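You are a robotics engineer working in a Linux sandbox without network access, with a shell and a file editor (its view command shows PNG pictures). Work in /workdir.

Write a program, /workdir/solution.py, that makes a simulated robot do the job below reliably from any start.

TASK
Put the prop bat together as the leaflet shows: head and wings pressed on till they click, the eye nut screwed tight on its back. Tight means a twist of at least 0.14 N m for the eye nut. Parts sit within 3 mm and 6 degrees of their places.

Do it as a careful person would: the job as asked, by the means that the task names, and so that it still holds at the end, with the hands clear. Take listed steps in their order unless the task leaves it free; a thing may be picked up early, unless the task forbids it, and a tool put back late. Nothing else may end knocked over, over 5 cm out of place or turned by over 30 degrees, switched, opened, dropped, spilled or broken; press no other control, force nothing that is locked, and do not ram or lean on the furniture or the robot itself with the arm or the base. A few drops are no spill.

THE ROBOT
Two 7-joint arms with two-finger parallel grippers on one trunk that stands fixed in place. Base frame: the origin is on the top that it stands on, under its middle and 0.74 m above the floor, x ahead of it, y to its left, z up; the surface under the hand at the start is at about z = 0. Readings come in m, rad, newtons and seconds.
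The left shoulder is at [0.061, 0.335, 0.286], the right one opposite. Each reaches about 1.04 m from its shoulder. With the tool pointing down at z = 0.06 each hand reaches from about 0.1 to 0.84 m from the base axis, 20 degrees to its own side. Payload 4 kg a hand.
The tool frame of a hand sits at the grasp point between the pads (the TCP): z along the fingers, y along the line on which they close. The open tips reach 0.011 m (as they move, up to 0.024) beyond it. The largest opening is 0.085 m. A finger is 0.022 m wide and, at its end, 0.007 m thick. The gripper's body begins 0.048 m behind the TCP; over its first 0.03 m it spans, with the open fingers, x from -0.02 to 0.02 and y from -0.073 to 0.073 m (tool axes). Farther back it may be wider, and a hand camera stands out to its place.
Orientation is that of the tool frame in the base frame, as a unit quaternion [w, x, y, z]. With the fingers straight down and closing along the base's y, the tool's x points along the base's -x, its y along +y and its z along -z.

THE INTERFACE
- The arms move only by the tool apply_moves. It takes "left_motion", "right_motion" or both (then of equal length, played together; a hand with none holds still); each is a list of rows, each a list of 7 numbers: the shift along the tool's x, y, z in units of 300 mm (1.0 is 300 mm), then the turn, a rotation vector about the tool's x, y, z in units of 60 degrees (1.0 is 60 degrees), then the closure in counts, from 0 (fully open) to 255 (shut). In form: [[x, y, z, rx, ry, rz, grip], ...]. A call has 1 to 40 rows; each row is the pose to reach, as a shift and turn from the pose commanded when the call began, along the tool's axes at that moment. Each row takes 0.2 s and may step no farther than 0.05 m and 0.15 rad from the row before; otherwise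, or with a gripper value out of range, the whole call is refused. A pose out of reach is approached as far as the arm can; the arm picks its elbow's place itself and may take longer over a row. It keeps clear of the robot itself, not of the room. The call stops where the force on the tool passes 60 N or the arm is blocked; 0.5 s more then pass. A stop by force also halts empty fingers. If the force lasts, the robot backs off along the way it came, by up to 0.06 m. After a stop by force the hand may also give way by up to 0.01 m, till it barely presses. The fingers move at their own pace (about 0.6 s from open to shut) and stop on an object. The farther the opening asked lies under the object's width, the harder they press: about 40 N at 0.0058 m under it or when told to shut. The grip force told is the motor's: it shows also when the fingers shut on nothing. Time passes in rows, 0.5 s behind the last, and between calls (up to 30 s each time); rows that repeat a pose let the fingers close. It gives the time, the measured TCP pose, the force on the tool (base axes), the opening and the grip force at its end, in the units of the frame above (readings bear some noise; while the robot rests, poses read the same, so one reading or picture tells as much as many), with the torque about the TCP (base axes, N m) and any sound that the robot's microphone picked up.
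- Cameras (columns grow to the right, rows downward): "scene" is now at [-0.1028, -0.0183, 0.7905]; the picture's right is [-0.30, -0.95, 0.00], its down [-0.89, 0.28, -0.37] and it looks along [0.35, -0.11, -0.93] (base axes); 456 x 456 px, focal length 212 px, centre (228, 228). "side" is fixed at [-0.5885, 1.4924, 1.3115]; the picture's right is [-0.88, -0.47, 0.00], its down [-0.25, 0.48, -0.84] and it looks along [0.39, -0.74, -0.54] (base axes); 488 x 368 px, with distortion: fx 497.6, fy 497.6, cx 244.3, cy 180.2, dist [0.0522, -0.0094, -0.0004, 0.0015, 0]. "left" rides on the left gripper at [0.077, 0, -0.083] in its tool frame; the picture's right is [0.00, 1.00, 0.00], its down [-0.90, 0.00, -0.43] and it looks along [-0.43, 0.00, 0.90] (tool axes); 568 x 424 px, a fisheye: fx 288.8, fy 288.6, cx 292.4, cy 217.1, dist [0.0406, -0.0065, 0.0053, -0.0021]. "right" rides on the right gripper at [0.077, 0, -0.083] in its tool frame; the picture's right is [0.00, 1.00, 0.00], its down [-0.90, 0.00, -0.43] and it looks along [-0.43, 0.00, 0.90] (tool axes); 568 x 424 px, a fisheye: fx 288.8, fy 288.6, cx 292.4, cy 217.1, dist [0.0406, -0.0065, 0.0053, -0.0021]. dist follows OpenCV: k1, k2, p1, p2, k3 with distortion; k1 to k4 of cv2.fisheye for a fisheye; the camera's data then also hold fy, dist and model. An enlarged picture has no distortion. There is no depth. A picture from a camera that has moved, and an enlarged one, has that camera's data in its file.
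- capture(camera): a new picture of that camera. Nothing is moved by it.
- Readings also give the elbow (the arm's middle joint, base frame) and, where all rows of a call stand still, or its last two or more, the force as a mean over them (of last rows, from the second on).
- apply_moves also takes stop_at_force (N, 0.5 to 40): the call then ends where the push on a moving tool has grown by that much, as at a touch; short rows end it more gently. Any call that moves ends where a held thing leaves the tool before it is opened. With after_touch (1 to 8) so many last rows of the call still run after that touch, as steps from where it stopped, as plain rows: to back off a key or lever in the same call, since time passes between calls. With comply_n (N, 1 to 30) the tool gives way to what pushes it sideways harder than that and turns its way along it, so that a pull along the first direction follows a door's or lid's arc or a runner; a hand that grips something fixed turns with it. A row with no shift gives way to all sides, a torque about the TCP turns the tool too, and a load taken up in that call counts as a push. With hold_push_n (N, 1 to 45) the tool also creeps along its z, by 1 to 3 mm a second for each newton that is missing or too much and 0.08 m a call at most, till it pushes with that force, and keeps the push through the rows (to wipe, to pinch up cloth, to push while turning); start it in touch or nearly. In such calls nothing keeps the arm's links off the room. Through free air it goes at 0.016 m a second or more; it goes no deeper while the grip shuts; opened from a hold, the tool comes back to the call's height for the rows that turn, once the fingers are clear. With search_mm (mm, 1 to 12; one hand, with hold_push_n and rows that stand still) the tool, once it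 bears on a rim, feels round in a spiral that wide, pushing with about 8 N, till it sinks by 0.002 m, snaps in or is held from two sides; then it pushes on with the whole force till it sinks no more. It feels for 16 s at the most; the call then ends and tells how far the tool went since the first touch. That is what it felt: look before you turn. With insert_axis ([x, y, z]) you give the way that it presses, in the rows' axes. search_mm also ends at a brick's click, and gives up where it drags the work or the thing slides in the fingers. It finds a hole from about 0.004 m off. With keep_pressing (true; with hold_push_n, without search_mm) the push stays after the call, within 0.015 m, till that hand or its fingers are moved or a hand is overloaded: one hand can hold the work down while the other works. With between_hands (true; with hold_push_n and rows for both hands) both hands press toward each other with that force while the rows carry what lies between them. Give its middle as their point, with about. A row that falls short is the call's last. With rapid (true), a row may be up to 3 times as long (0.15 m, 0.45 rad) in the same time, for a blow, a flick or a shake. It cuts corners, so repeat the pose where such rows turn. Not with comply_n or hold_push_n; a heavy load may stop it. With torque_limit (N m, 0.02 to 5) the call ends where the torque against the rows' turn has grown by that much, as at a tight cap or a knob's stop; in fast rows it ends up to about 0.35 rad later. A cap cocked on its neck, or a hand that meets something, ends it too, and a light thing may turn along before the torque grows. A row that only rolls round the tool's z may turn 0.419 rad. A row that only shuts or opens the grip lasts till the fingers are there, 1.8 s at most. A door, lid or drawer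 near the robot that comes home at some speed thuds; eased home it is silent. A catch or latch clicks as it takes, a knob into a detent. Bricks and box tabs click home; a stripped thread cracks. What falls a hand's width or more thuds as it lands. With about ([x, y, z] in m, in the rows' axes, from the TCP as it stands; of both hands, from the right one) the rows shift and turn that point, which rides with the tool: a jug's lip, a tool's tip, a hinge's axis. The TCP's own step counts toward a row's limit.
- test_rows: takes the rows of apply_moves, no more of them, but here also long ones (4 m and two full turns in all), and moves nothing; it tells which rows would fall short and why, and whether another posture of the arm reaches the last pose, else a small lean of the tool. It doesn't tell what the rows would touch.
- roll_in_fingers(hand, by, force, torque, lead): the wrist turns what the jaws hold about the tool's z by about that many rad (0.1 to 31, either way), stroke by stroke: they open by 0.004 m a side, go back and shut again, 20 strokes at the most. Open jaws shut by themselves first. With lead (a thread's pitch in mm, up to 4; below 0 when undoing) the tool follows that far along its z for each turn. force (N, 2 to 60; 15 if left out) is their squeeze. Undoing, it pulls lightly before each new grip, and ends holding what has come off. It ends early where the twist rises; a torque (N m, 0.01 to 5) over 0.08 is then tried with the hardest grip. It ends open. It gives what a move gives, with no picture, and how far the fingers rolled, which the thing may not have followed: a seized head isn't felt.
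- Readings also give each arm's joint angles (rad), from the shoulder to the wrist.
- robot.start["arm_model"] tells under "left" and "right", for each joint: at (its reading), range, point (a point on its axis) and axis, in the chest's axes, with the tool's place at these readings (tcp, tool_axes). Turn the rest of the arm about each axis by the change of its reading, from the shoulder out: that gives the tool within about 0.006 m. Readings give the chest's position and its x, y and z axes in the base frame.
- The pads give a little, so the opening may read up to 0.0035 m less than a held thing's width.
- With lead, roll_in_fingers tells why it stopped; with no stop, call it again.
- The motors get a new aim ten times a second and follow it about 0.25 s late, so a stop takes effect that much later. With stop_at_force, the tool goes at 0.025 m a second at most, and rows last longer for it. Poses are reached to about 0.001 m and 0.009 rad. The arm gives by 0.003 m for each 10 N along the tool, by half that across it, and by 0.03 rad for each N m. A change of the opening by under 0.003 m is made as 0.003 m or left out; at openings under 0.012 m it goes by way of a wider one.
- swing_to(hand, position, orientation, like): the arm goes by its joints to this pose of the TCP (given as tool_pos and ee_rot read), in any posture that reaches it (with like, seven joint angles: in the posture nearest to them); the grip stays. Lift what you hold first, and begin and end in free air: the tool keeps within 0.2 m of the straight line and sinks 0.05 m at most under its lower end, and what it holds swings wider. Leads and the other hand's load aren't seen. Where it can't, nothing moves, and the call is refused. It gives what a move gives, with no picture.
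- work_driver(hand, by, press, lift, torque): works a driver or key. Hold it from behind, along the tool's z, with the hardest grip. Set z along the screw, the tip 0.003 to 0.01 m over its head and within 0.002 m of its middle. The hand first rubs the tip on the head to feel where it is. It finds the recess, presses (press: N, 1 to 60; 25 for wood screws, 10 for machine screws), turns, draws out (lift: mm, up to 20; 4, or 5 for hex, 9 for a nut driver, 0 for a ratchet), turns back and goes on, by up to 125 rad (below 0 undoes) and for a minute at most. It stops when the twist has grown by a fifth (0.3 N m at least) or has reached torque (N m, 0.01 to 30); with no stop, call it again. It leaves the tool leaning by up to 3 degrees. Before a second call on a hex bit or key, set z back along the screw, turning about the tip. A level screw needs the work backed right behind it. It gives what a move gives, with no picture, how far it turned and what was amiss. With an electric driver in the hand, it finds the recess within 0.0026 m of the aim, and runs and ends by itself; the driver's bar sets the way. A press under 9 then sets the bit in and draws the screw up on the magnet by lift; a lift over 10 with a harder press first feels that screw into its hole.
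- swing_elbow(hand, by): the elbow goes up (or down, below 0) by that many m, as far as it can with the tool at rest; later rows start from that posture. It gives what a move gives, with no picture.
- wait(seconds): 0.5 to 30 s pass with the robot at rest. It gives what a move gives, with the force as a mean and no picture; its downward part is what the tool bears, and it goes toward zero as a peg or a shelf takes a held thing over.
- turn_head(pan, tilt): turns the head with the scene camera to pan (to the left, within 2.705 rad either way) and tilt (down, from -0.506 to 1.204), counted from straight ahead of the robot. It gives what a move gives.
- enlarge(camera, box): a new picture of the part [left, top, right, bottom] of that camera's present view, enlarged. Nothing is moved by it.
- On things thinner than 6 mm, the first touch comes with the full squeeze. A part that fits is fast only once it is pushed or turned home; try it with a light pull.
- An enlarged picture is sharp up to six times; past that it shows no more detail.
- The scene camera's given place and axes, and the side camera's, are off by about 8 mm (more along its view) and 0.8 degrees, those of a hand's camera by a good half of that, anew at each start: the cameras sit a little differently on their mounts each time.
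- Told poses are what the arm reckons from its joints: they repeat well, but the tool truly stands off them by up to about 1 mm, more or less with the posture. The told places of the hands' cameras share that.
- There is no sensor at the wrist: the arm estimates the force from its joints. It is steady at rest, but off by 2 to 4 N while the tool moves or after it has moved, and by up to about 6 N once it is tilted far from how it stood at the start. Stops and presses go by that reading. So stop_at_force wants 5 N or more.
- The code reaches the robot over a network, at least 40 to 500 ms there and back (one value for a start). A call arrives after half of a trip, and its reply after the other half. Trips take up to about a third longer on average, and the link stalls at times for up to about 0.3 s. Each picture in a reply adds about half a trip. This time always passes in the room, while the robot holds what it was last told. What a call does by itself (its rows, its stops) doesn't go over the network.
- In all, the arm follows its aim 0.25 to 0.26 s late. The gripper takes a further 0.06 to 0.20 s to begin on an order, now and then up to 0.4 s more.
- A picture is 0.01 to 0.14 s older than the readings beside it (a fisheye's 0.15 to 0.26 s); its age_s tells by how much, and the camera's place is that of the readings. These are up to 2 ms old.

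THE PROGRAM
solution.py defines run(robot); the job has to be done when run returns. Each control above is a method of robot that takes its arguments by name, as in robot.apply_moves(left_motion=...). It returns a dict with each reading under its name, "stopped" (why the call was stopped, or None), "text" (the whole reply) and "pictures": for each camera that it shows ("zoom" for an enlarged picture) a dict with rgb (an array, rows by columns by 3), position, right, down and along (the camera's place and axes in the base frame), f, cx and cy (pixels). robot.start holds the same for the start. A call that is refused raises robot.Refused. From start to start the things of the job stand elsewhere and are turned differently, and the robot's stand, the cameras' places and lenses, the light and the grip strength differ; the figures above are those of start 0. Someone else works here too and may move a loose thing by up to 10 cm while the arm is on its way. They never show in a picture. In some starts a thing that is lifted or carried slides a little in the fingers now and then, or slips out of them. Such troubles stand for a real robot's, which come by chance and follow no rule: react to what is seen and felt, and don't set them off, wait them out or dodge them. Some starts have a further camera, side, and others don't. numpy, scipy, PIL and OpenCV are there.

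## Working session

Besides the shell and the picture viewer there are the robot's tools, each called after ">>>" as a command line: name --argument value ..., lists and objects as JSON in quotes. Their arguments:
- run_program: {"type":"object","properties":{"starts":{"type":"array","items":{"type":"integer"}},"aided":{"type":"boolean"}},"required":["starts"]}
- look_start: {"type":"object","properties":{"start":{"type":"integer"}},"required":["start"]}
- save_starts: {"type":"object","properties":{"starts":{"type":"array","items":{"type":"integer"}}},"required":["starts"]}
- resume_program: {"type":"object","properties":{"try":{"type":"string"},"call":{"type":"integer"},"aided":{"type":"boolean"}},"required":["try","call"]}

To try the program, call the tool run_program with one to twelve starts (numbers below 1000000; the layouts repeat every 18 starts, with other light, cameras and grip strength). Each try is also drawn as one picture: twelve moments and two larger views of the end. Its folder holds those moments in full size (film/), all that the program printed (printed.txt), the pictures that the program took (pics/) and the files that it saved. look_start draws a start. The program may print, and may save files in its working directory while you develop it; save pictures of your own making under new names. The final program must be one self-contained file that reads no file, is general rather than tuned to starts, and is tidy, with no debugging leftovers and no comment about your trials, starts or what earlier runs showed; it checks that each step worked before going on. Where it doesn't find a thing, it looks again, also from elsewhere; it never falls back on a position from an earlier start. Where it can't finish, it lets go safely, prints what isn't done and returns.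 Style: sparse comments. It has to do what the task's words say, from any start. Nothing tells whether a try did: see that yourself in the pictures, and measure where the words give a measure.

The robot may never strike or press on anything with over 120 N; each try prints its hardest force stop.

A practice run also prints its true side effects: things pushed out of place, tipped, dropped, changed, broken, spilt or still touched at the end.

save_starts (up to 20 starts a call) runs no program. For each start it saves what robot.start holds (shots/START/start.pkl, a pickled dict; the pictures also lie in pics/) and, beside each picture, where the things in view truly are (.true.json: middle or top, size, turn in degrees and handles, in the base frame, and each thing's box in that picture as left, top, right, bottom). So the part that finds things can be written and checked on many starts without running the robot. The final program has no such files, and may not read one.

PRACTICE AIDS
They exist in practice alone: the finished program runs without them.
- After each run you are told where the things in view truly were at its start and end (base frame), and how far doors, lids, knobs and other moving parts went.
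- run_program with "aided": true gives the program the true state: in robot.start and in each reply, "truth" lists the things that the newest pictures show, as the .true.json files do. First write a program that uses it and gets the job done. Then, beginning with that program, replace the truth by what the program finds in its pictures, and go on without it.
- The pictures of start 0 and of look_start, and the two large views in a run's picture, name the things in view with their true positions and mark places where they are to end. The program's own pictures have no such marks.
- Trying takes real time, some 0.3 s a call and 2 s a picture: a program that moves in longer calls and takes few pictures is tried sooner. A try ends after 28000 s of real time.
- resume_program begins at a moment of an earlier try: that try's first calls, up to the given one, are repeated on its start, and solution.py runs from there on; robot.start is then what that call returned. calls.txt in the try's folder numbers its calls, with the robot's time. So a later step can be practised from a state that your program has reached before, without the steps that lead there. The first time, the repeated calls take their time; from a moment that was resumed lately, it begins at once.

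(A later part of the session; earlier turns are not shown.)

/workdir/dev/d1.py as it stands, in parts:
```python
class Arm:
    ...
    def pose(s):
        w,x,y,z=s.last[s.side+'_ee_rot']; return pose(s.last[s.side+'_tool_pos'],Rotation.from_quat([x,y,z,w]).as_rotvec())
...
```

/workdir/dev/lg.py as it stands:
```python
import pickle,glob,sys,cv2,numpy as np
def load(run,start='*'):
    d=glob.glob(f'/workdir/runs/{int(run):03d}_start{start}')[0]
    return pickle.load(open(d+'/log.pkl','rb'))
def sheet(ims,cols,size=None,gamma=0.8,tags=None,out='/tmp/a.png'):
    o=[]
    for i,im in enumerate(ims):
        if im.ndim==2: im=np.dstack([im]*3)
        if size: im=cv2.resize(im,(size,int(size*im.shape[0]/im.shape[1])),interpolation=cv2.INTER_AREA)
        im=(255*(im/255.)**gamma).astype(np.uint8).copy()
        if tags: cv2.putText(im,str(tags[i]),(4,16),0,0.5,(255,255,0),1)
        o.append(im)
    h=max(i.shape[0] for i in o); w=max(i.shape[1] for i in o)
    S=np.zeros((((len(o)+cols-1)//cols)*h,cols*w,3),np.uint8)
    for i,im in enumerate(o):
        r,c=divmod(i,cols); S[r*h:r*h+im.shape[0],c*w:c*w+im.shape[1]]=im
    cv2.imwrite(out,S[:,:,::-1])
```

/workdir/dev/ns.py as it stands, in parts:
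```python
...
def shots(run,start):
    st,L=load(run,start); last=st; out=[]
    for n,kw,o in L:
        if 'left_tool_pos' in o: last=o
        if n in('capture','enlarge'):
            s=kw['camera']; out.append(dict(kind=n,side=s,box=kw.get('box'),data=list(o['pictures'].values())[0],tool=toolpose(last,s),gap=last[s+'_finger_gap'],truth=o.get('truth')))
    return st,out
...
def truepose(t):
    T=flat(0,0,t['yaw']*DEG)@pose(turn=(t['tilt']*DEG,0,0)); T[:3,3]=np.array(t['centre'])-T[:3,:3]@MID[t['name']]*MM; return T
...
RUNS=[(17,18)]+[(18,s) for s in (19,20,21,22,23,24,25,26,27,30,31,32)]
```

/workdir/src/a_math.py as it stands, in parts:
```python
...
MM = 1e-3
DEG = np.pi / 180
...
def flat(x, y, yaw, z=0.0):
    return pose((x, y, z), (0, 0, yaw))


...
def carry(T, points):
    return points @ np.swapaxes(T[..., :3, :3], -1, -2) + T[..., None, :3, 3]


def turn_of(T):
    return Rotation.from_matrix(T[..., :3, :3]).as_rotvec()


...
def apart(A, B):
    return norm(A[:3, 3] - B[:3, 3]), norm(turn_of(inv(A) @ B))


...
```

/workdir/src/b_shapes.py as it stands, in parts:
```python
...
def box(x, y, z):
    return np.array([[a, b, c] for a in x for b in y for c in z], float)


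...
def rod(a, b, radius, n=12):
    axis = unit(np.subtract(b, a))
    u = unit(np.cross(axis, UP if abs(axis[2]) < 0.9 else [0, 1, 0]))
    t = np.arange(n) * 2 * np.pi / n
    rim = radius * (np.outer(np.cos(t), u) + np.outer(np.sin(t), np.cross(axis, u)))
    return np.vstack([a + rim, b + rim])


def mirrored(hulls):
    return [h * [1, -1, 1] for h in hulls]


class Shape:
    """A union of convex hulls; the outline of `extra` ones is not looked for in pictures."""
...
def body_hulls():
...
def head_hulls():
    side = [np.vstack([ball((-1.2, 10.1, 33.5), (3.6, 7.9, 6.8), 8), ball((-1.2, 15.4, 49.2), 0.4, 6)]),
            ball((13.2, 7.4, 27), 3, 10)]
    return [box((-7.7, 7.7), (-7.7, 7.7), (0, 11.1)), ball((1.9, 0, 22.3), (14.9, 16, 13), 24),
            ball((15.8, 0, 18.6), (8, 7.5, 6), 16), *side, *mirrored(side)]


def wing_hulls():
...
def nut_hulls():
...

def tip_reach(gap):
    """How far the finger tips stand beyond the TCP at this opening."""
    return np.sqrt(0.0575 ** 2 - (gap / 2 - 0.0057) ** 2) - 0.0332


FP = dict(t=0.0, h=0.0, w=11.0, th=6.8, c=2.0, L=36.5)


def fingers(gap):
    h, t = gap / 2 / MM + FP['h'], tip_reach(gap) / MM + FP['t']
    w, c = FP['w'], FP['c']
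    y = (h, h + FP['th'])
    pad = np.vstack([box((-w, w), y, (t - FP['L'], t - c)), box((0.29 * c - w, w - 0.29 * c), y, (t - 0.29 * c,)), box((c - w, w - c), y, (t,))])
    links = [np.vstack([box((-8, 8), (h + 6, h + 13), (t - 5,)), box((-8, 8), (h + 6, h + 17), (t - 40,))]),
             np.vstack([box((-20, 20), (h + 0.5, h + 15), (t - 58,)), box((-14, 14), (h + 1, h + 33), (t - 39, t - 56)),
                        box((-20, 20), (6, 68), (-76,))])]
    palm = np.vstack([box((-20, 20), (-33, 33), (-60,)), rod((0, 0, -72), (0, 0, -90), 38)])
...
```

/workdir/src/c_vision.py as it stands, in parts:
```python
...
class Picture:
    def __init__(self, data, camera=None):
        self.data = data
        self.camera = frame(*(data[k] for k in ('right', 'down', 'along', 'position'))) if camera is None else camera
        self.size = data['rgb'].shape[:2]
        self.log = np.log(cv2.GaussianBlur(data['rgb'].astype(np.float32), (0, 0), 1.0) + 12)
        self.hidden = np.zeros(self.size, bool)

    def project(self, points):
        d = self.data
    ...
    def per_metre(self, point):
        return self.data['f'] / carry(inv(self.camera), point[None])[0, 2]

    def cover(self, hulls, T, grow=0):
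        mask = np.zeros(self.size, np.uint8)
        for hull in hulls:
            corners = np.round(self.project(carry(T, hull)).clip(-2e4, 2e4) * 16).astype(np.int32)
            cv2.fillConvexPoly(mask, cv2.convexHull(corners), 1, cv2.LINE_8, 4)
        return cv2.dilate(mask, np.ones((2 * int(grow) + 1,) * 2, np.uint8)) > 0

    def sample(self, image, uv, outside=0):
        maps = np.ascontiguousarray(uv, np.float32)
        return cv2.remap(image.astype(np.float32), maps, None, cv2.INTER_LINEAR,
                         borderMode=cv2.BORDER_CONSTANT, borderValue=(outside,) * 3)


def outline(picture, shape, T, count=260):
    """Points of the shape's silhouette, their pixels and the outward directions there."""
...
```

```bash
cd /workdir && python - <<'EOF'
import re
s=open('src/b_shapes.py').read()
i=s.index('def tip_reach')
s=s[:i]+'''def tip_reach(gap):
    """How far the finger tips stand beyond the TCP at this opening (m)."""
    return np.sqrt(0.0575 ** 2 - (gap / 2 - 0.0057) ** 2) - 0.0332


def fingers(gap):
    h, t = gap / 2 / MM, tip_reach(gap) / MM + 1.85
    y = (h, h + 6.6)
    pad = np.vstack([box((-10.85, 10.85), y, (t - 37.3, t - 4.4)), box((-9.6, 9.6), y, (t - 1.3,)),
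                     box((-6.4, 6.4), y, (t,))])
    links = [np.vstack([box((-8, 8), (h + 6, h + 13), (t - 5,)), box((-8, 8), (h + 6, h + 17), (t - 40,))]),
             np.vstack([box((-20, 20), (h + 0.5, h + 15), (t - 58,)), box((-20, 20), (6, 68), (-76,)),
                        box((-14, 14), (h + 1, h + 33), (t - 39, t - 56))])]
    palm = np.vstack([box((-20, 20), (-33, 33), (-60,)), rod((0, 0, -72), (0, 0, -90), 38)])
    return Shape([pad, *mirrored([pad])], [*links, *mirrored(links), palm])
'''
open('src/b_shapes.py','w').write(s)
EOF
cat > dev/t4.py <<'EOF'
from ns import *
HE,data=pickle.load(open('dev/he.pkl','rb'))
D=[]
for key,(F,X0,q0) in data.items():
    for z in F: z['pic'].camera=z['M']
    M=F[0]['M']
    T,q,v=fit([(z['pic'],fingers(z['gap'])) for z in F],np.eye(4),[5*MM]*3+[0.3*DEG]*3,widths=(14,14,10,6,4,2.5,1.5,1,0.6,0.6,0.4,0.4),pivot=M[:3,3])
    X=inv(M)@inv(T)@M
    s=f'{key} q={q:.2f} v={v:.2f} {X[:3,3]/MM} {turn_of(X)/DEG}'
    if key in HE:
        Xm=HE[key][0]; e=[]
        for p in ([0,0,0.02],[0,0,0.06],[0,0,0.12],[0,0,0.2]):
            p=np.array([p]); e.append((carry(M@X@inv(M@Xm),p)-p)[0]/MM)
        s+=f' | {turn_of(Xm)/DEG} {e[0]} {e[2]}'; D.append(e)
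    print(s)
D=np.array(D); print(D.mean(0),D.std(0),abs(D).max(0),sep='\n')
EOF
python dev/t4.py
```

```text
(18, 'right') q=0.98 v=0.50 [1.26 2.69 2.33] [-0.03 -0.09 -0.2 ] | [ 0.09 -0.3  -0.03] [-0.32 -0.38 -0.04] [-0.52 -0.18 -0.04]
(18, 'left') q=1.00 v=0.49 [-0.14 -1.66  3.35] [ 0.24 -0.6   0.08] | [ 0.16 -0.46 -0.08] [ 0.38  1.45 -0.26] [ 0.53  1.35 -0.26]
(19, 'right') q=0.97 v=0.48 [-0.65  3.92 10.56] [-0.08  0.02  0.11] | [-0.08 -0.1  -0.01] [ 0.04 -1.13 -0.2 ] [ 0.02 -0.84 -0.2 ]
(19, 'left') q=1.00 v=0.49 [-0.35 -0.76  4.25] [ 0.38 -0.39 -0.25] | [-0.09 -0.45 -0.06] [-0.85  1.06  0.18] [-0.02  1.01  0.17]
(20, 'right') q=0.98 v=0.49 [ 4.38 -6.02  0.35] [ 0.05 -0.33  0.28]
(20, 'left') q=0.99 v=0.51 [1.33 2.07 2.9 ] [ 0.12 -0.25  0.6 ] | [ 0.2  -0.11 -0.01] [-0.82 -1.1   0.35] [-0.95 -0.85  0.35]
(21, 'right') q=0.99 v=0.52 [-2.22 -1.32 -5.09] [ 0.04  0.19 -0.2 ] | [ 0.24 -0.17 -0.05] [ 0.31 -1.26  0.58] [-0.03 -0.81  0.58]
(21, 'left') q=1.00 v=0.49 [3.6  2.51 6.32] [-0.44 -0.01 -0.11] | [-0.29  0.08  0.01] [0.93 1.4  0.67] [0.67 1.17 0.67]
(22, 'right') q=0.64 v=0.48 [-2.28  4.75 -4.13] [-0.13 -0.11 -0.07] | [-0.62  0.03  0.  ] [ 0.2  -0.5   3.46] [ 1.06 -0.78  3.46]
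(22, 'left') q=0.99 v=0.52 [ 1.02 -1.55  1.57] [-0.23  0.2  -0.14]
(23, 'right') q=0.98 v=0.52 [-0.19 -0.95 -0.6 ] [-0.31  0.36  0.16] | [-0.3   0.34  0.04] [ 0.3  -1.14 -0.32] [ 0.28 -1.02 -0.32]
(23, 'left') q=1.00 v=0.48 [ 4.95 -2.19  4.3 ] [-0.01 -0.01  0.01]
(24, 'right') q=0.95 v=0.50 [ 1.72 -5.53 -2.16] [-0.    0.18 -0.22] | [0.2  0.31 0.05] [ 0.68 -0.31 -0.06] [ 0.32 -0.71 -0.07]
(24, 'left') q=0.99 v=0.51 [ 1.86 -0.61  1.43] [-0.7   0.03  0.  ]
(25, 'right') q=1.00 v=0.49 [1.76 1.24 0.95] [-0.25  0.37 -0.2 ] | [-0.19  0.24  0.01] [ 0.86  0.36 -0.58] [ 0.76  0.41 -0.58]
(25, 'left') q=1.00 v=0.52 [-0.87 -1.76 -7.77] [0.02 0.61 0.12] | [-0.36  0.3   0.03] [-1.26 -1.82  1.31] [-0.59 -1.28  1.31]
(26, 'right') q=0.96 v=0.48 [-2.43  2.55 -7.5 ] [-0.3  -0.05 -0.26]
(26, 'left') q=0.95 v=0.45 [-2.16 -6.54  8.96] [-0.11  0.4  -0.14] | [-0.25  0.09  0.01] [ 1.38 -1.24 -0.07] [ 1.62 -0.85 -0.08]
(27, 'right') q=0.99 v=0.45 [ 2.27 -1.03 13.31] [ 0.07  0.14 -0.44] | [-0.08  0.06  0.  ] [-0.37  0.52 -0.13] [-0.1   0.31 -0.13]
(27, 'left') q=1.00 v=0.52 [-0.44 -6.96 -3.76] [0.28 0.32 0.41] | [0.33 0.54 0.08] [ 1.66 -0.14  0.17] [ 1.58 -0.24  0.17]
(30, 'right') q=1.00 v=0.49 [ 3.49 -2.86  1.78] [-0.09 -0.26 -0.49] | [-0.07 -0.41 -0.05] [1.31 0.04 0.27] [ 1.27 -0.07  0.27]
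(30, 'left') q=0.99 v=0.48 [-2.52  4.72 12.83] [-0.07 -0.05  0.08] | [-0.37 -0.1  -0.01] [-0.35 -0.84  0.98] [ 0.18 -0.68  0.98]
(31, 'right') q=0.98 v=0.50 [-0.04  2.85 -6.46] [-0.12  0.02 -0.15] | [ 0.01 -0.06  0.01] [-0.6   0.28 -0.02] [-0.81  0.3  -0.02]
(31, 'left') q=0.99 v=0.51 [-1.19 -0.34 -0.1 ] [-0.22  0.03 -0.01] | [-0.28  0.22  0.03] [1.71 0.91 1.13] [1.83 0.59 1.12]
(32, 'right') q=0.96 v=0.48 [ 3.04  1.62 -1.8 ] [ 0.48  0.17 -0.18] | [0.28 0.08 0.01] [ 0.29 -1.03  0.55] [ 0.63 -1.03  0.55]
(32, 'left') q=0.99 v=0.41 [ 1.12 -3.41 13.01] [-0.08  0.27 -0.37]
[[ 0.27 -0.24  0.4 ]
 [ 0.32 -0.23  0.4 ]
 [ 0.39 -0.21  0.4 ]
 [ 0.47 -0.18  0.4 ]]
[[0.84 0.94 0.86]
 [0.8  0.87 0.86]
 [0.79 0.78 0.86]
 [0.86 0.7  0.86]]
[[1.71 1.82 3.46]
 [1.76 1.61 3.46]
 [1.83 1.35 3.46]
 [1.92 1.27 3.46]]
```

```bash
cd /workdir && cat > dev/t5.py <<'EOF'
from ns import *
st,S=shots(18,int(sys.argv[1]))
Z=[z for z in S if z['kind']=='capture']
Y=[z for z in S if z['box']==[130,50,450,250]]
print(Y[0]['data']['rgb'].shape)
sheet([z['data']['rgb'] for z in Z[:6]]+[z['data']['rgb'] for z in Y[:6]],3,520)
EOF
python dev/t5.py 22
```

```text
(568, 568, 3)
```

View /tmp/a.png

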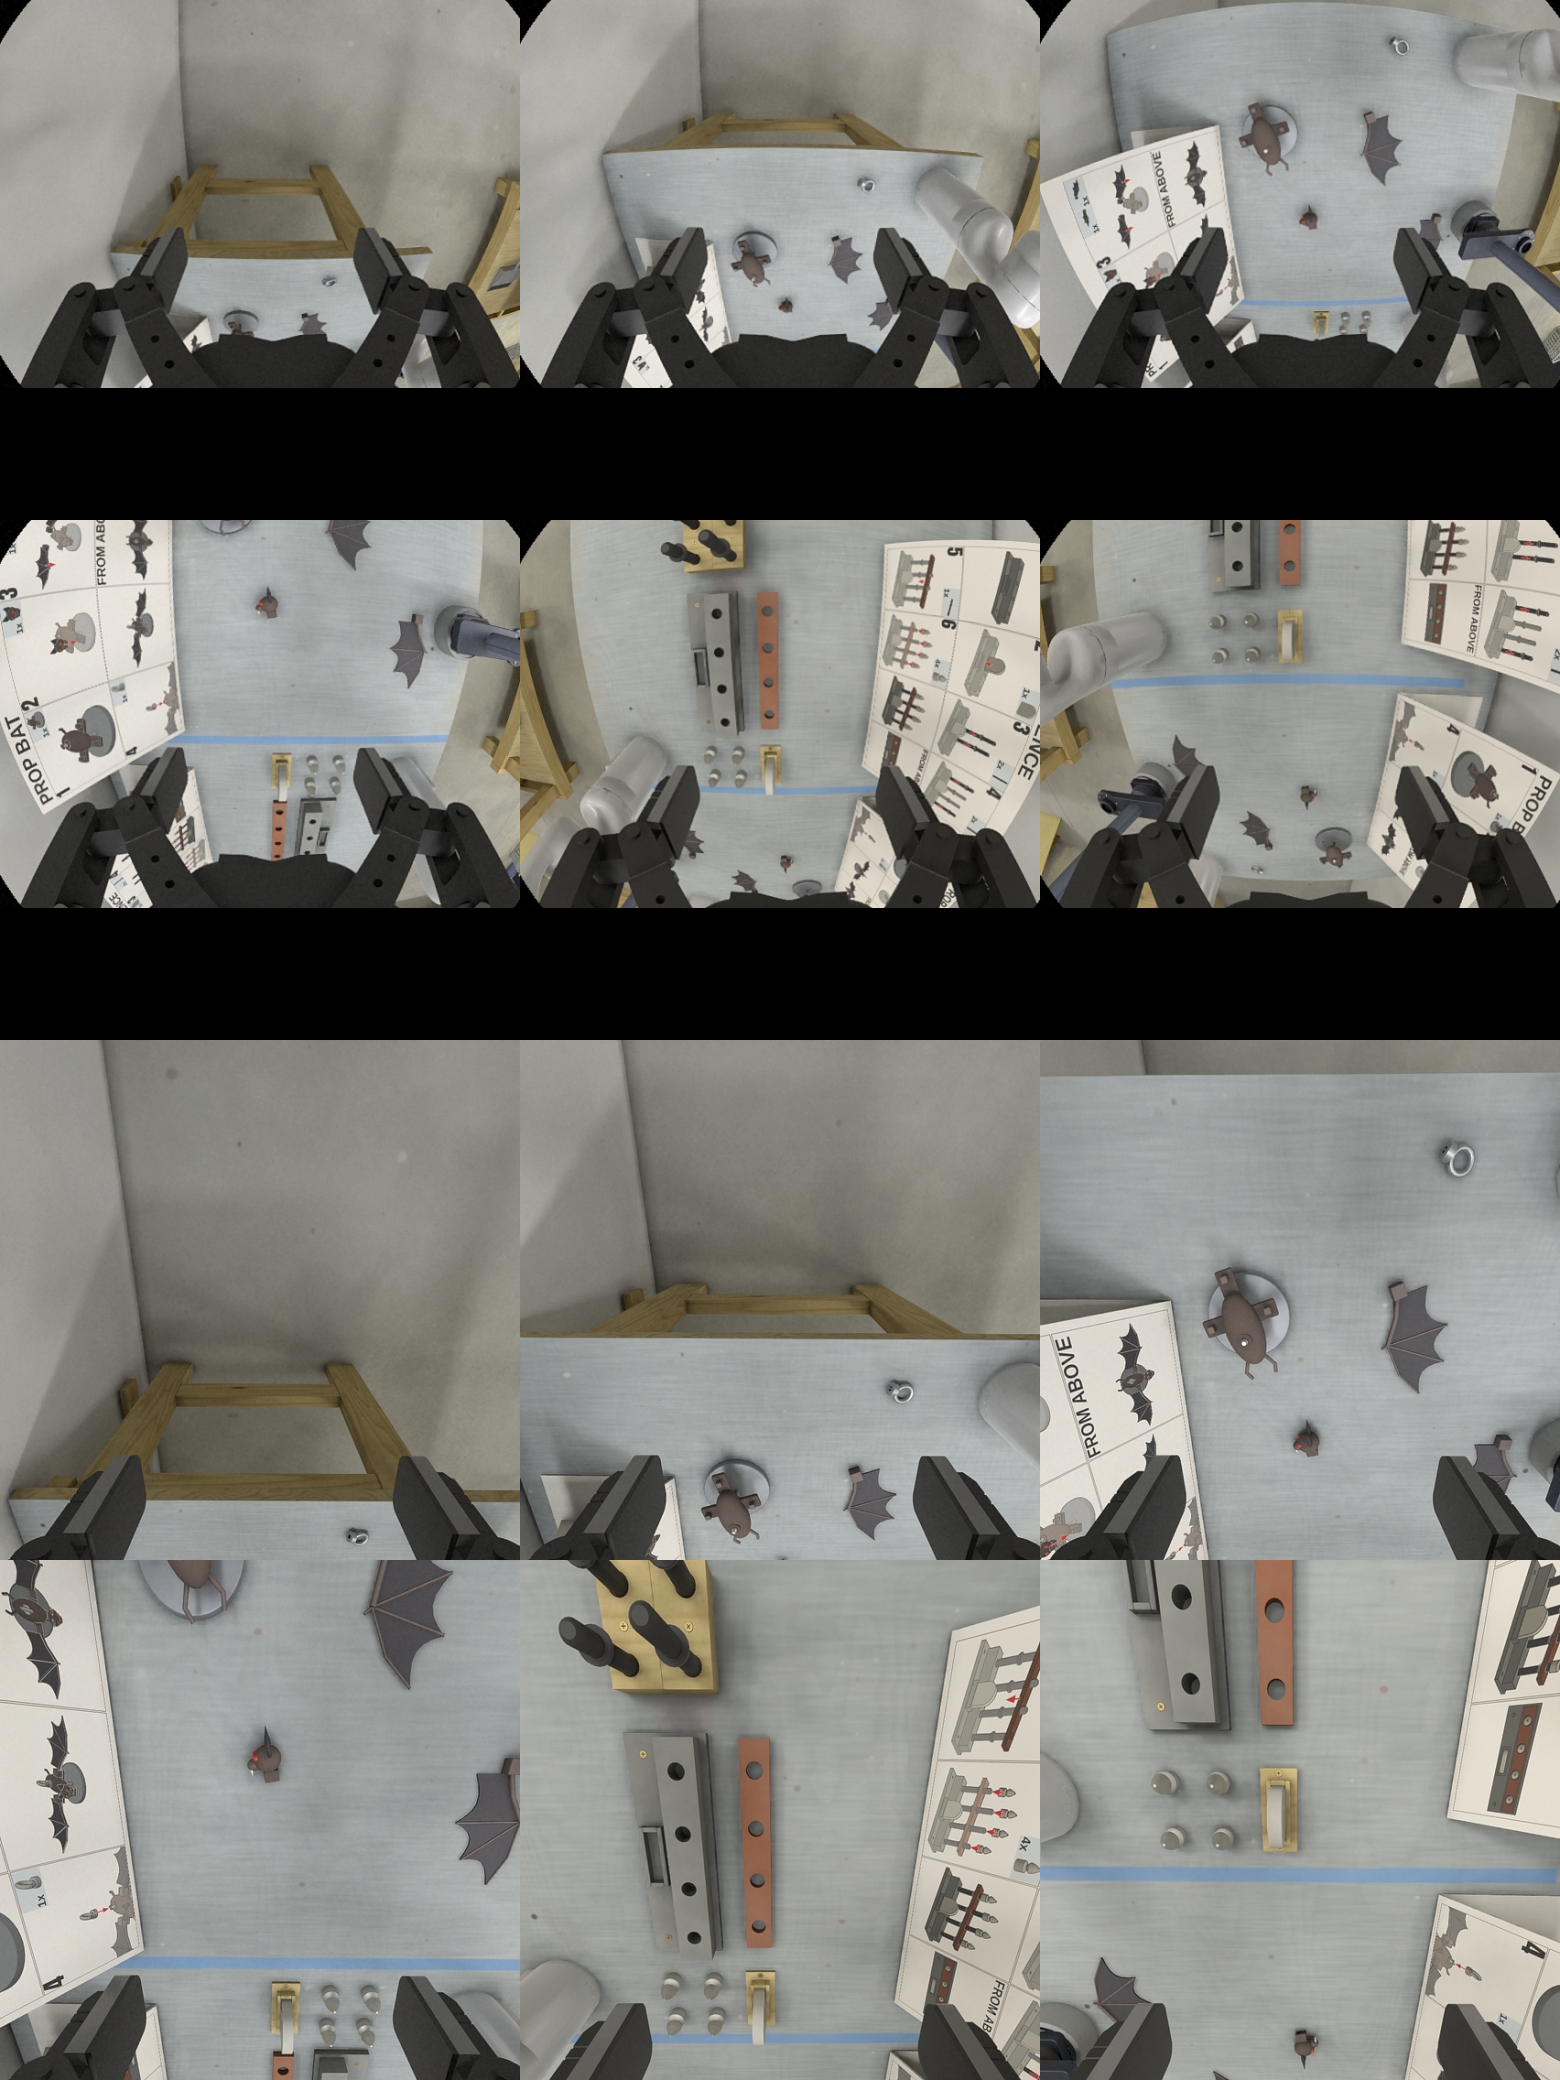

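```bash
cd /workdir && cat > dev/t6.py <<'EOF'
from ns import *
def bare(pic):
    log=pic.log; light=log.mean(-1); colour=log-light[...,None]
    d=lambda im:np.hypot(cv2.Sobel(im,cv2.CV_32F,1,0),cv2.Sobel(im,cv2.CV_32F,0,1))/8
    edge=np.sqrt(d(light)**2+4*(d(colour)**2).sum(-1))
    return edge
ims=[]
for run,s in RUNS[:12]:
    st,S=shots(run,s); Z=[z for z in S if z['kind']=='capture']; z=Z[3 if s%2 else 5]
    p=Picture(z['data']); e=bare(p)
    m=~p.cover(fingers(z['gap']).hulls,z['tool'],8)
    print(s,np.percentile(e[m],[25,50]).round(4)*1000, np.median(p.log[m],0))
    im=z['data']['rgb'].copy(); im[e>0.014]=(255,0,0); im[~m]//=2; ims.append(im)
sheet(ims,3,520)
EOF
python dev/t6.py
```

```text
18 [ 9.3 14.5] [4.83 4.81 4.76]
19 [4.6 9.1] [4.87 4.93 4.93]
20 [ 5.9 11.6] [4.99 4.96 4.87]
21 [ 6.3 10.1] [5.18 5.24 5.25]
22 [ 5.4 10. ] [4.99 5.   4.97]
23 [4.5 8.6] [4.91 4.99 5.02]
24 [ 8.3 12.7] [4.77 4.79 4.75]
25 [ 7.1 11.4] [4.82 4.86 4.86]
26 [ 5.9 10.9] [4.92 4.96 4.95]
27 [5.6 8.9] [5.3  5.31 5.33]
30 [ 6.  10.7] [4.87 4.8  4.75]
31 [5.5 9.8] [5.   5.08 5.13]
```

View /tmp/a.png

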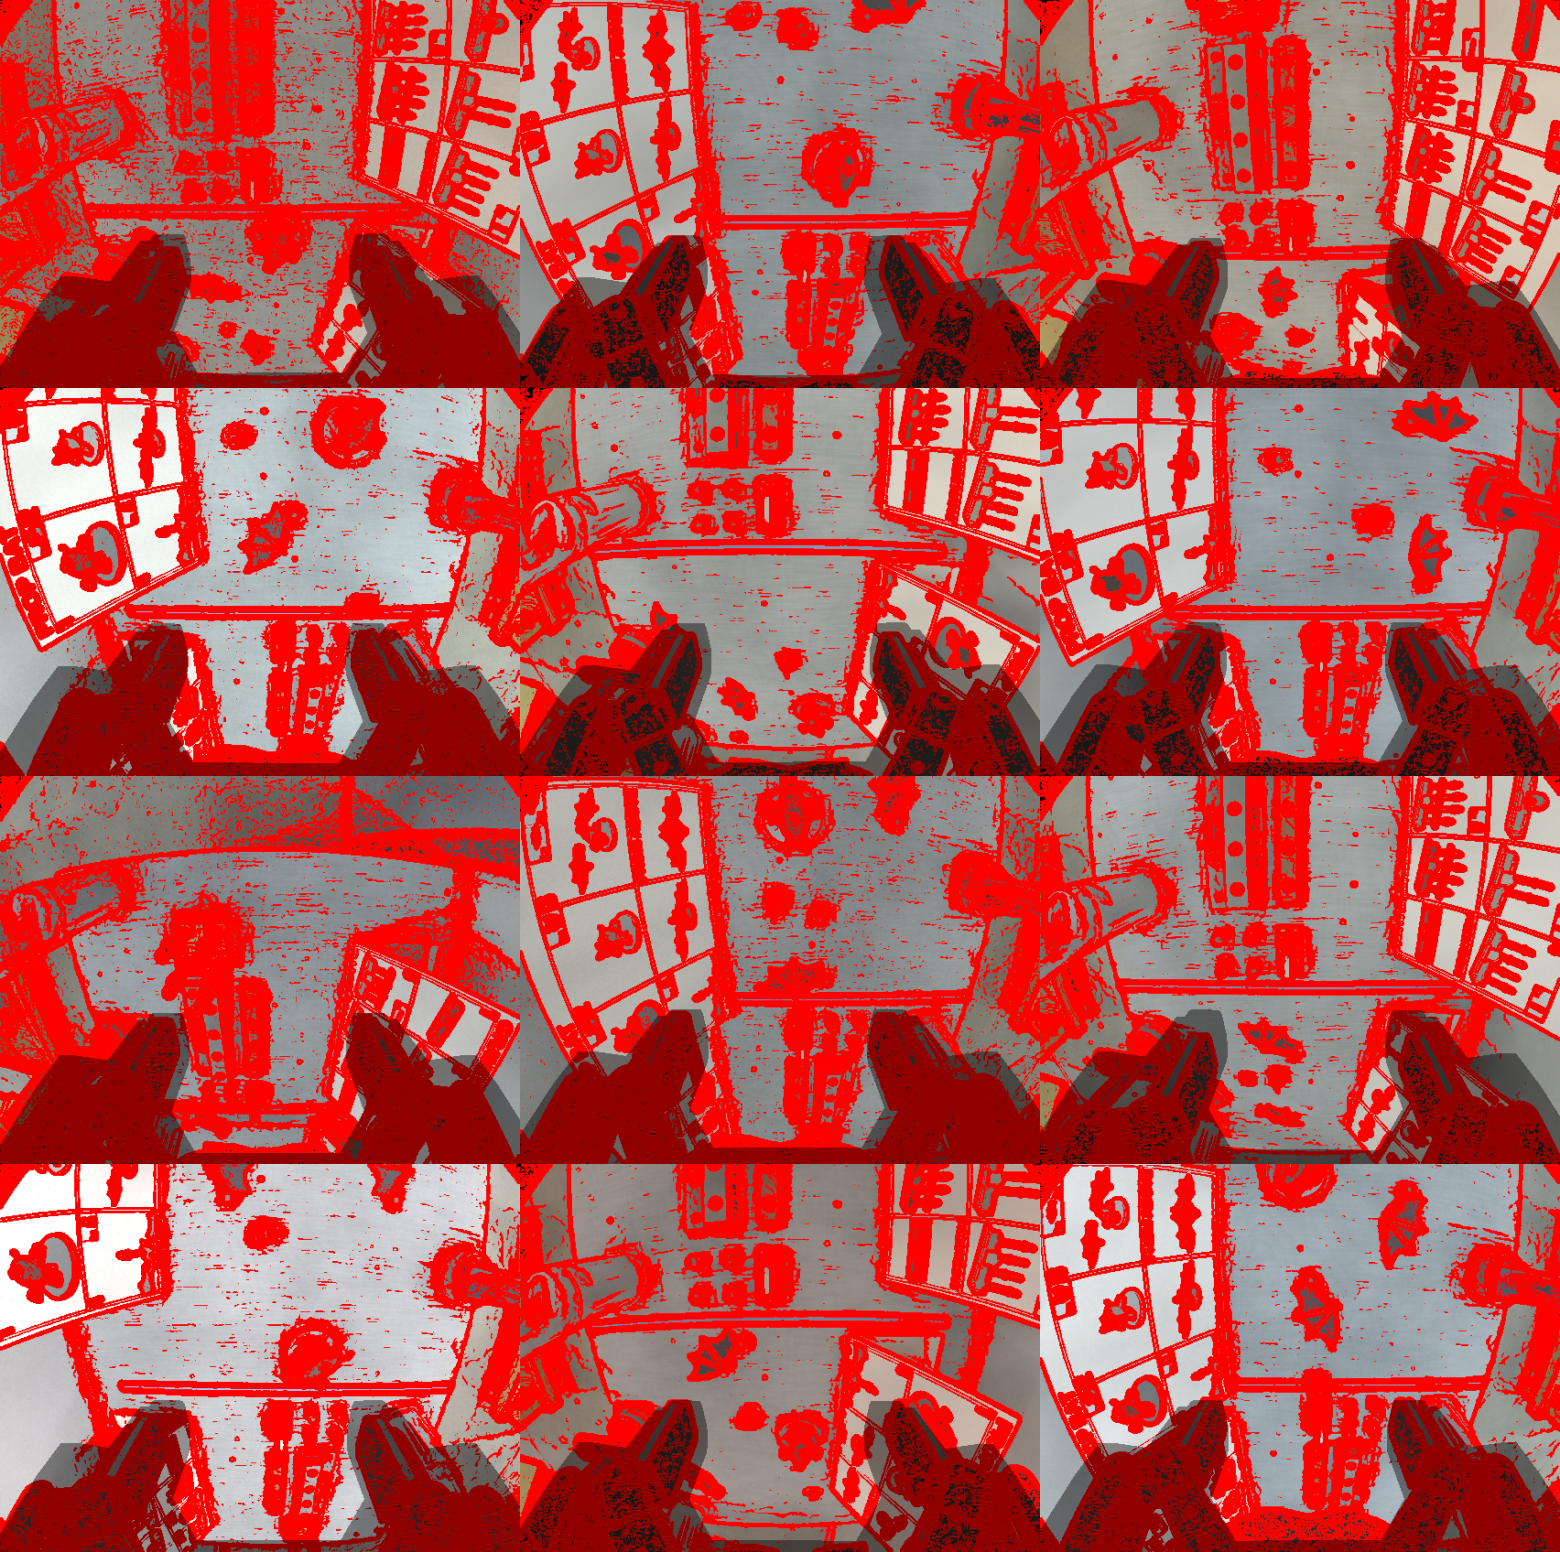

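```bash
cd /workdir && cat > dev/t6.py <<'EOF'
from ns import *
def regions(pic):
    log=pic.log; light=log.mean(-1); colour=cv2.GaussianBlur(log-light[...,None],(0,0),1.2)
    d=lambda im:np.hypot(cv2.Sobel(im,cv2.CV_32F,1,0),cv2.Sobel(im,cv2.CV_32F,0,1))/8
    edge=np.sqrt(d(light)**2+4*(d(colour)**2).sum(-1))
    smooth=(edge<0.028)&~pic.hidden
    smooth=cv2.morphologyEx(smooth.astype(np.uint8),cv2.MORPH_OPEN,np.ones((5,5),np.uint8))
    return ndimage.label(smooth)
ims=[]; canvas=np.full((700,700,3),255,np.uint8)
for run,s in RUNS:
  st,S=shots(run,s); Z=[z for z in S if z['kind']=='capture']
  TT={}
  for z in S:
      for t in z['truth'] or []: TT[t['name']]=t
  for i,z in enumerate(Z):
    p=Picture(z['data']); p.hidden=p.cover(fingers(z['gap']).hulls,z['tool'],14)|(z['data']['rgb'].max(-1)<8)
    lab,n=regions(p); area=np.bincount(lab.ravel()); area[0]=0
    if i in(0,1): continue
    ref=np.median(p.log[lab==area.argmax()],0)
    leaf=np.zeros(p.size,bool)
    for nme,t in TT.items():
        if 'leaflet' in nme:
            yaw=t['yaw']*DEG; a,b,c=t['size']; H=np.array([[x,y,0] for x in(-a/2,a/2) for y in(-b/2,b/2)]+[[x,0,c] for x in(-a/2,a/2)])
            leaf|=p.cover([H],flat(*t['centre'][:2],yaw))
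    for k in np.nonzero(area>300)[0]:
        c=np.median(p.log[lab==k],0)-ref; L=leaf[lab==k].mean()>0.7
        cv2.circle(canvas,(int(300+(c[0]-c[2])*1000),int(300-c.mean()*400)),int(1+np.sqrt(area[k])/30),(255,0,0) if L else (0,0,255),1)
    if i==(3 if s%2 else 5):
        im=z['data']['rgb'].copy(); im[area[lab]<300]=(255,0,0); ims.append(im)
cv2.line(canvas,(300,0),(300,700),(0,0,0)); cv2.line(canvas,(0,300),(700,300),(0,0,0))
sheet(ims[:5]+[canvas],3,520)
EOF
python dev/t6.py
```

```text
(no output)
```

View /tmp/a.png

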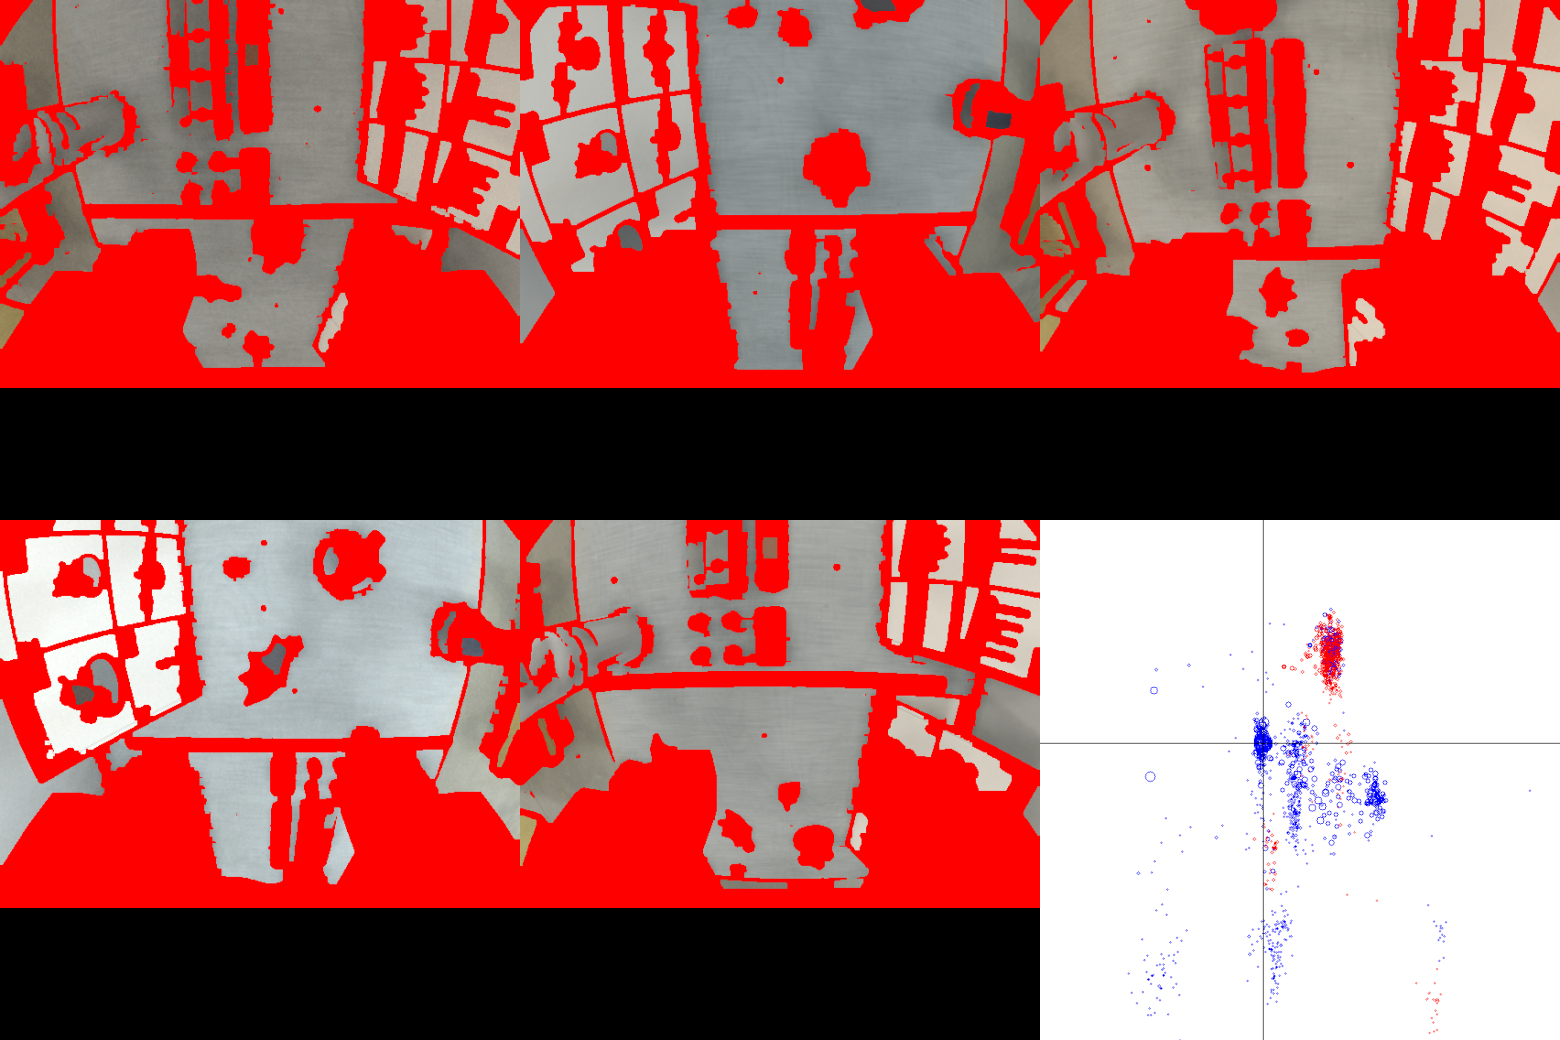

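```bash
cd /workdir && cat >> src/c_vision.py <<'EOF'


def gradient(image):
    return np.stack([cv2.Sobel(image, cv2.CV_32F, *way) for way in ((1, 0), (0, 1))], -1) / 8


def smooth_patches(picture):
    """Labels the patches without edges; gives the labels, and each one's area, lightness and warmth."""
    light = picture.log.mean(-1)
    colour = cv2.GaussianBlur(picture.log - light[..., None], (0, 0), 1.2)
    smooth = (gradient(light) ** 2).sum(-1) + 4 * (gradient(colour) ** 2).sum((-1, -2)) < 0.028 ** 2
    labels, count = ndimage.label(ndimage.binary_opening(smooth & ~picture.hidden, np.ones((5, 5))))
    area = np.bincount(labels.ravel(), minlength=count + 1)
    means = [np.bincount(labels.ravel(), v.ravel()) / area for v in (light, colour[..., 0] - colour[..., 2])]
    area[0] = 0
    return labels, area, np.column_stack(means)


def search(picture, shape, rests, centre, reach):
    """Matches the shape's outline, in each rest and heading, within `reach` of a place on the table.
    Gives the best score (0 to 1) and pose."""
    cell = shape.radius / 22
    n, margin, sectors = int(reach / cell) + 1, 36, 16
    ticks = np.arange(-n - margin, n + margin + 1) * cell
    best = 0.0, None
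    for rest in rests:
        middle = carry(rest, shape.middle[None])[0]
        origin = np.r_[centre[:2], middle[2]]
        uv = picture.project(origin + np.stack([*np.meshgrid(ticks, ticks), np.zeros((len(ticks),) * 2)], -1))
        blurred = cv2.GaussianBlur(picture.log.mean(-1), (0, 0), 0.3 + 0.4 * cell * picture.per_metre(origin))
        slope = np.nan_to_num(gradient(picture.sample(blurred, uv, np.nan)))
        size = norm(slope, axis=-1)
        weight = np.clip((size - 0.012) / 0.03, 0, 1) * (picture.sample(picture.hidden, uv, 1) < 0.5)
        ground = picture.sample(picture.ground, uv)
        answers = []
        for angle in np.arange(sectors) * 2 * np.pi / sectors:
            agree = slope @ np.float32([np.cos(angle), np.sin(angle)]) / (size + 1e-6)
            agree = (agree.clip(0) if shape.dark else agree) ** 6 * weight
            answers.append(cv2.GaussianBlur(cv2.dilate(agree, np.ones((2, 2))), (0, 0), 0.7))
        to_cells = inv(np.column_stack([uv[n + margin, n + margin + 1] - uv[n + margin, n + margin],
                                        uv[n + margin + 1, n + margin] - uv[n + margin, n + margin]]))
        for yaw in np.arange(0, 360, 8) * DEG:
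            T = flat(*centre[:2], yaw) @ flat(*-middle[:2], 0) @ rest
            points, _, normal = outline(picture, shape, T, 50)
            ray = carry(T, points) - picture.camera[:3, 3]
            at = (picture.camera[:3, 3] + ray * (middle[2] - picture.camera[2, 3]) / ray[:, 2:] - origin)[:, :2] / cell
            normal = normal @ inv(to_cells)
            normal /= norm(normal, axis=1, keepdims=True)
            sector = np.round(np.arctan2(normal[:, 1], normal[:, 0]) * sectors / (2 * np.pi)).astype(int) % sectors

            def gather(images, places):
                places = np.round(places).astype(int).clip(-margin, margin) + margin
                return sum(im[v:v + 2 * n + 1, u:u + 2 * n + 1] for im, (u, v) in zip(images, places)) / len(places)

            around = (at * 1.15 + 6 * MM / cell * normal)[::3]
            score = gather([answers[s] for s in sector], at) * gather([ground] * len(around), around).clip(0, 0.5) * 2
            v, u = np.unravel_index(score.argmax(), score.shape)
            if score[v, u] > best[0]:
                best = float(score[v, u]), pose(((u - n) * cell, (v - n) * cell, 0)) @ T
    return best
EOF
python - <<'EOF'
s=open('/workdir/src/c_vision.py').read()
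s=s.replace("        self.hidden = np.zeros(self.size, bool)\n","        self.hidden = np.zeros(self.size, bool)\n        self.ground = np.ones(self.size, bool)\n")
open('/workdir/src/c_vision.py','w').write(s)
EOF
cat > dev/t7.py <<'EOF'
from ns import *
import time
HE,data=pickle.load(open('dev/he.pkl','rb'))
SH={'bat body':(Shape(body_hulls()),np.eye(4)),'bat head':(Shape(head_hulls()),pose((0,0,7.6*MM),(71*DEG,0,0))),'eye nut':(Shape(nut_hulls(),dark=False),pose((0,0,9.9*MM),(102*DEG,0,0))),
'left bat wing':(Shape(wing_hulls()),np.eye(4)),'right bat wing':(Shape(mirrored(wing_hulls())),np.eye(4))}
for run,s in RUNS[int(sys.argv[1])::2]:
  st,S=shots(run,s); Z=[z for z in S if z['kind']=='capture']
  TT={}
  for z in S:
      for t in z['truth'] or []: TT[t['name']]=t
  P=[]
  for z in Z:
    p=Picture(z['data']); p.camera=p.camera@data[s,z['side']][1]; p.hidden=p.cover(fingers(z['gap']).hulls,z['tool'],10)|(z['data']['rgb'].max(-1)<8); p.sp=smooth_patches(p); P.append(p)
  for i,p in enumerate(P):
    lab,area,m=P[2 if i<4 else 7].sp; ref=m[area.argmax()]; lab,area,m=p.sp
    p.ground=((abs(m-ref)<[0.25,0.028]).all(1)&(area>60))[lab]
  t0=time.time(); out=f'{s}: '
  for name,(sh,rest) in SH.items():
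    R=[]; Tt=truepose(TT[name]); c=carry(Tt,sh.middle[None])[0]
    for i,p in enumerate(P):
      if i in (4,5): continue
      y=Z[i]['tool'][1,3]
      for cx in (0.16,0.36):
        for cy in (y-0.1,y+0.1):
          sc,T=search(p,sh,[rest],np.array([cx,cy+(-0.03 if i<4 else 0.03)]),0.11)
          if T is not None:
            d=norm(carry(T,sh.middle[None])[0][:2]-c[:2]); a=apart(T,Tt)[1]/DEG; R.append((sc,d<0.012 and a<25,d/MM,a))
    good=max([r for r in R if r[1]],default=(0,0,0,0)); bad=max([r for r in R if not r[1]],default=(0,0,0,0))
    out+=f'{name[:9]} {good[0]:.2f}({good[2]:.0f},{good[3]:.0f})/{bad[0]:.2f}({bad[2]:.0f},{bad[3]:.0f}) | '
  print(out,f'{time.time()-t0:.0f}s',flush=True)
EOF
export OMP_NUM_THREADS=1 OPENBLAS_NUM_THREADS=1; (python dev/t7.py 0 & python dev/t7.py 1; wait)
```

```text
18: bat body 0.62(5,5)/0.52(14,179) | bat head 0.68(6,2)/0.43(395,30) | eye nut 0.67(3,11)/0.65(6,61) | left bat  0.82(3,3)/0.57(277,107) | right bat 0.71(2,5)/0.57(272,131) |  17s
19: bat body 0.72(6,2)/0.42(311,58) | bat head 0.75(7,1)/0.42(153,145) | eye nut 0.76(5,9)/0.47(253,167) | left bat  0.76(8,1)/0.56(206,1) | right bat 0.75(11,5)/0.70(13,3) |  17s
21: bat body 0.78(6,2)/0.42(200,166) | bat head 0.00(0,0)/0.45(223,4) | eye nut 0.60(6,1)/0.48(237,135) | left bat  0.76(11,6)/0.73(15,6) | right bat 0.78(3,0)/0.61(384,16) |  17s
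20: bat body 0.74(4,1)/0.41(419,7) | bat head 0.73(5,3)/0.45(344,139) | eye nut 0.58(0,10)/0.49(528,58) | left bat  0.77(1,2)/0.61(415,26) | right bat 0.77(3,4)/0.63(398,52) |  17s
23: bat body 0.72(4,3)/0.42(37,51) | bat head 0.75(3,4)/0.43(373,164) | eye nut 0.72(5,9)/0.47(358,159) | left bat  0.74(8,4)/0.60(237,68) | right bat 0.82(7,2)/0.60(250,70) |  16s
22: bat body 0.75(4,0)/0.43(186,16) | bat head 0.76(2,2)/0.50(2,134) | eye nut 0.52(4,4)/0.53(349,116) | left bat  0.83(7,1)/0.54(229,161) | right bat 0.73(4,2)/0.60(250,162) |  17s
25: bat body 0.75(6,3)/0.43(296,149) | bat head 0.73(4,2)/0.48(327,166) | eye nut 0.72(7,1)/0.49(214,167) | left bat  0.74(9,4)/0.55(185,20) | right bat 0.75(4,4)/0.54(372,84) |  16s
24: bat body 0.77(5,1)/0.45(542,153) | bat head 0.76(3,3)/0.58(771,27) | eye nut 0.71(1,10)/0.55(926,86) | left bat  0.74(1,0)/0.58(389,72) | right bat 0.82(4,2)/0.55(396,130) |  16s
27: bat body 0.73(5,2)/0.43(267,94) | bat head 0.79(6,3)/0.51(267,85) | eye nut 0.70(6,14)/0.52(236,162) | left bat  0.74(5,2)/0.55(258,142) | right bat 0.76(4,1)/0.57(257,143) |  17s
26: bat body 0.72(4,0)/0.39(215,176) | bat head 0.74(4,4)/0.46(204,52) | eye nut 0.71(2,13)/0.53(70,69) | left bat  0.79(7,4)/0.54(274,4) | right bat 0.81(6,3)/0.57(280,13) |  17s
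31: bat body 0.73(3,3)/0.58(15,3) | bat head 0.00(0,0)/0.46(12,29) | eye nut 0.52(5,4)/0.46(238,36) | left bat  0.74(9,4)/0.80(16,4) | right bat 0.83(11,1)/0.62(197,119) |  18s
30: bat body 0.76(7,3)/0.44(205,45) | bat head 0.75(7,2)/0.48(17,146) | eye nut 0.69(8,13)/0.52(290,133) | left bat  0.77(8,0)/0.75(13,8) | right bat 0.78(7,3)/0.59(365,61) |  18s
32: bat body 0.46(6,2)/0.48(18,178) | bat head 0.74(5,2)/0.48(481,110) | eye nut 0.50(5,16)/0.50(209,104) | left bat  0.85(6,2)/0.59(380,130) | right bat 0.80(11,2)/0.56(373,126) |  19s
```

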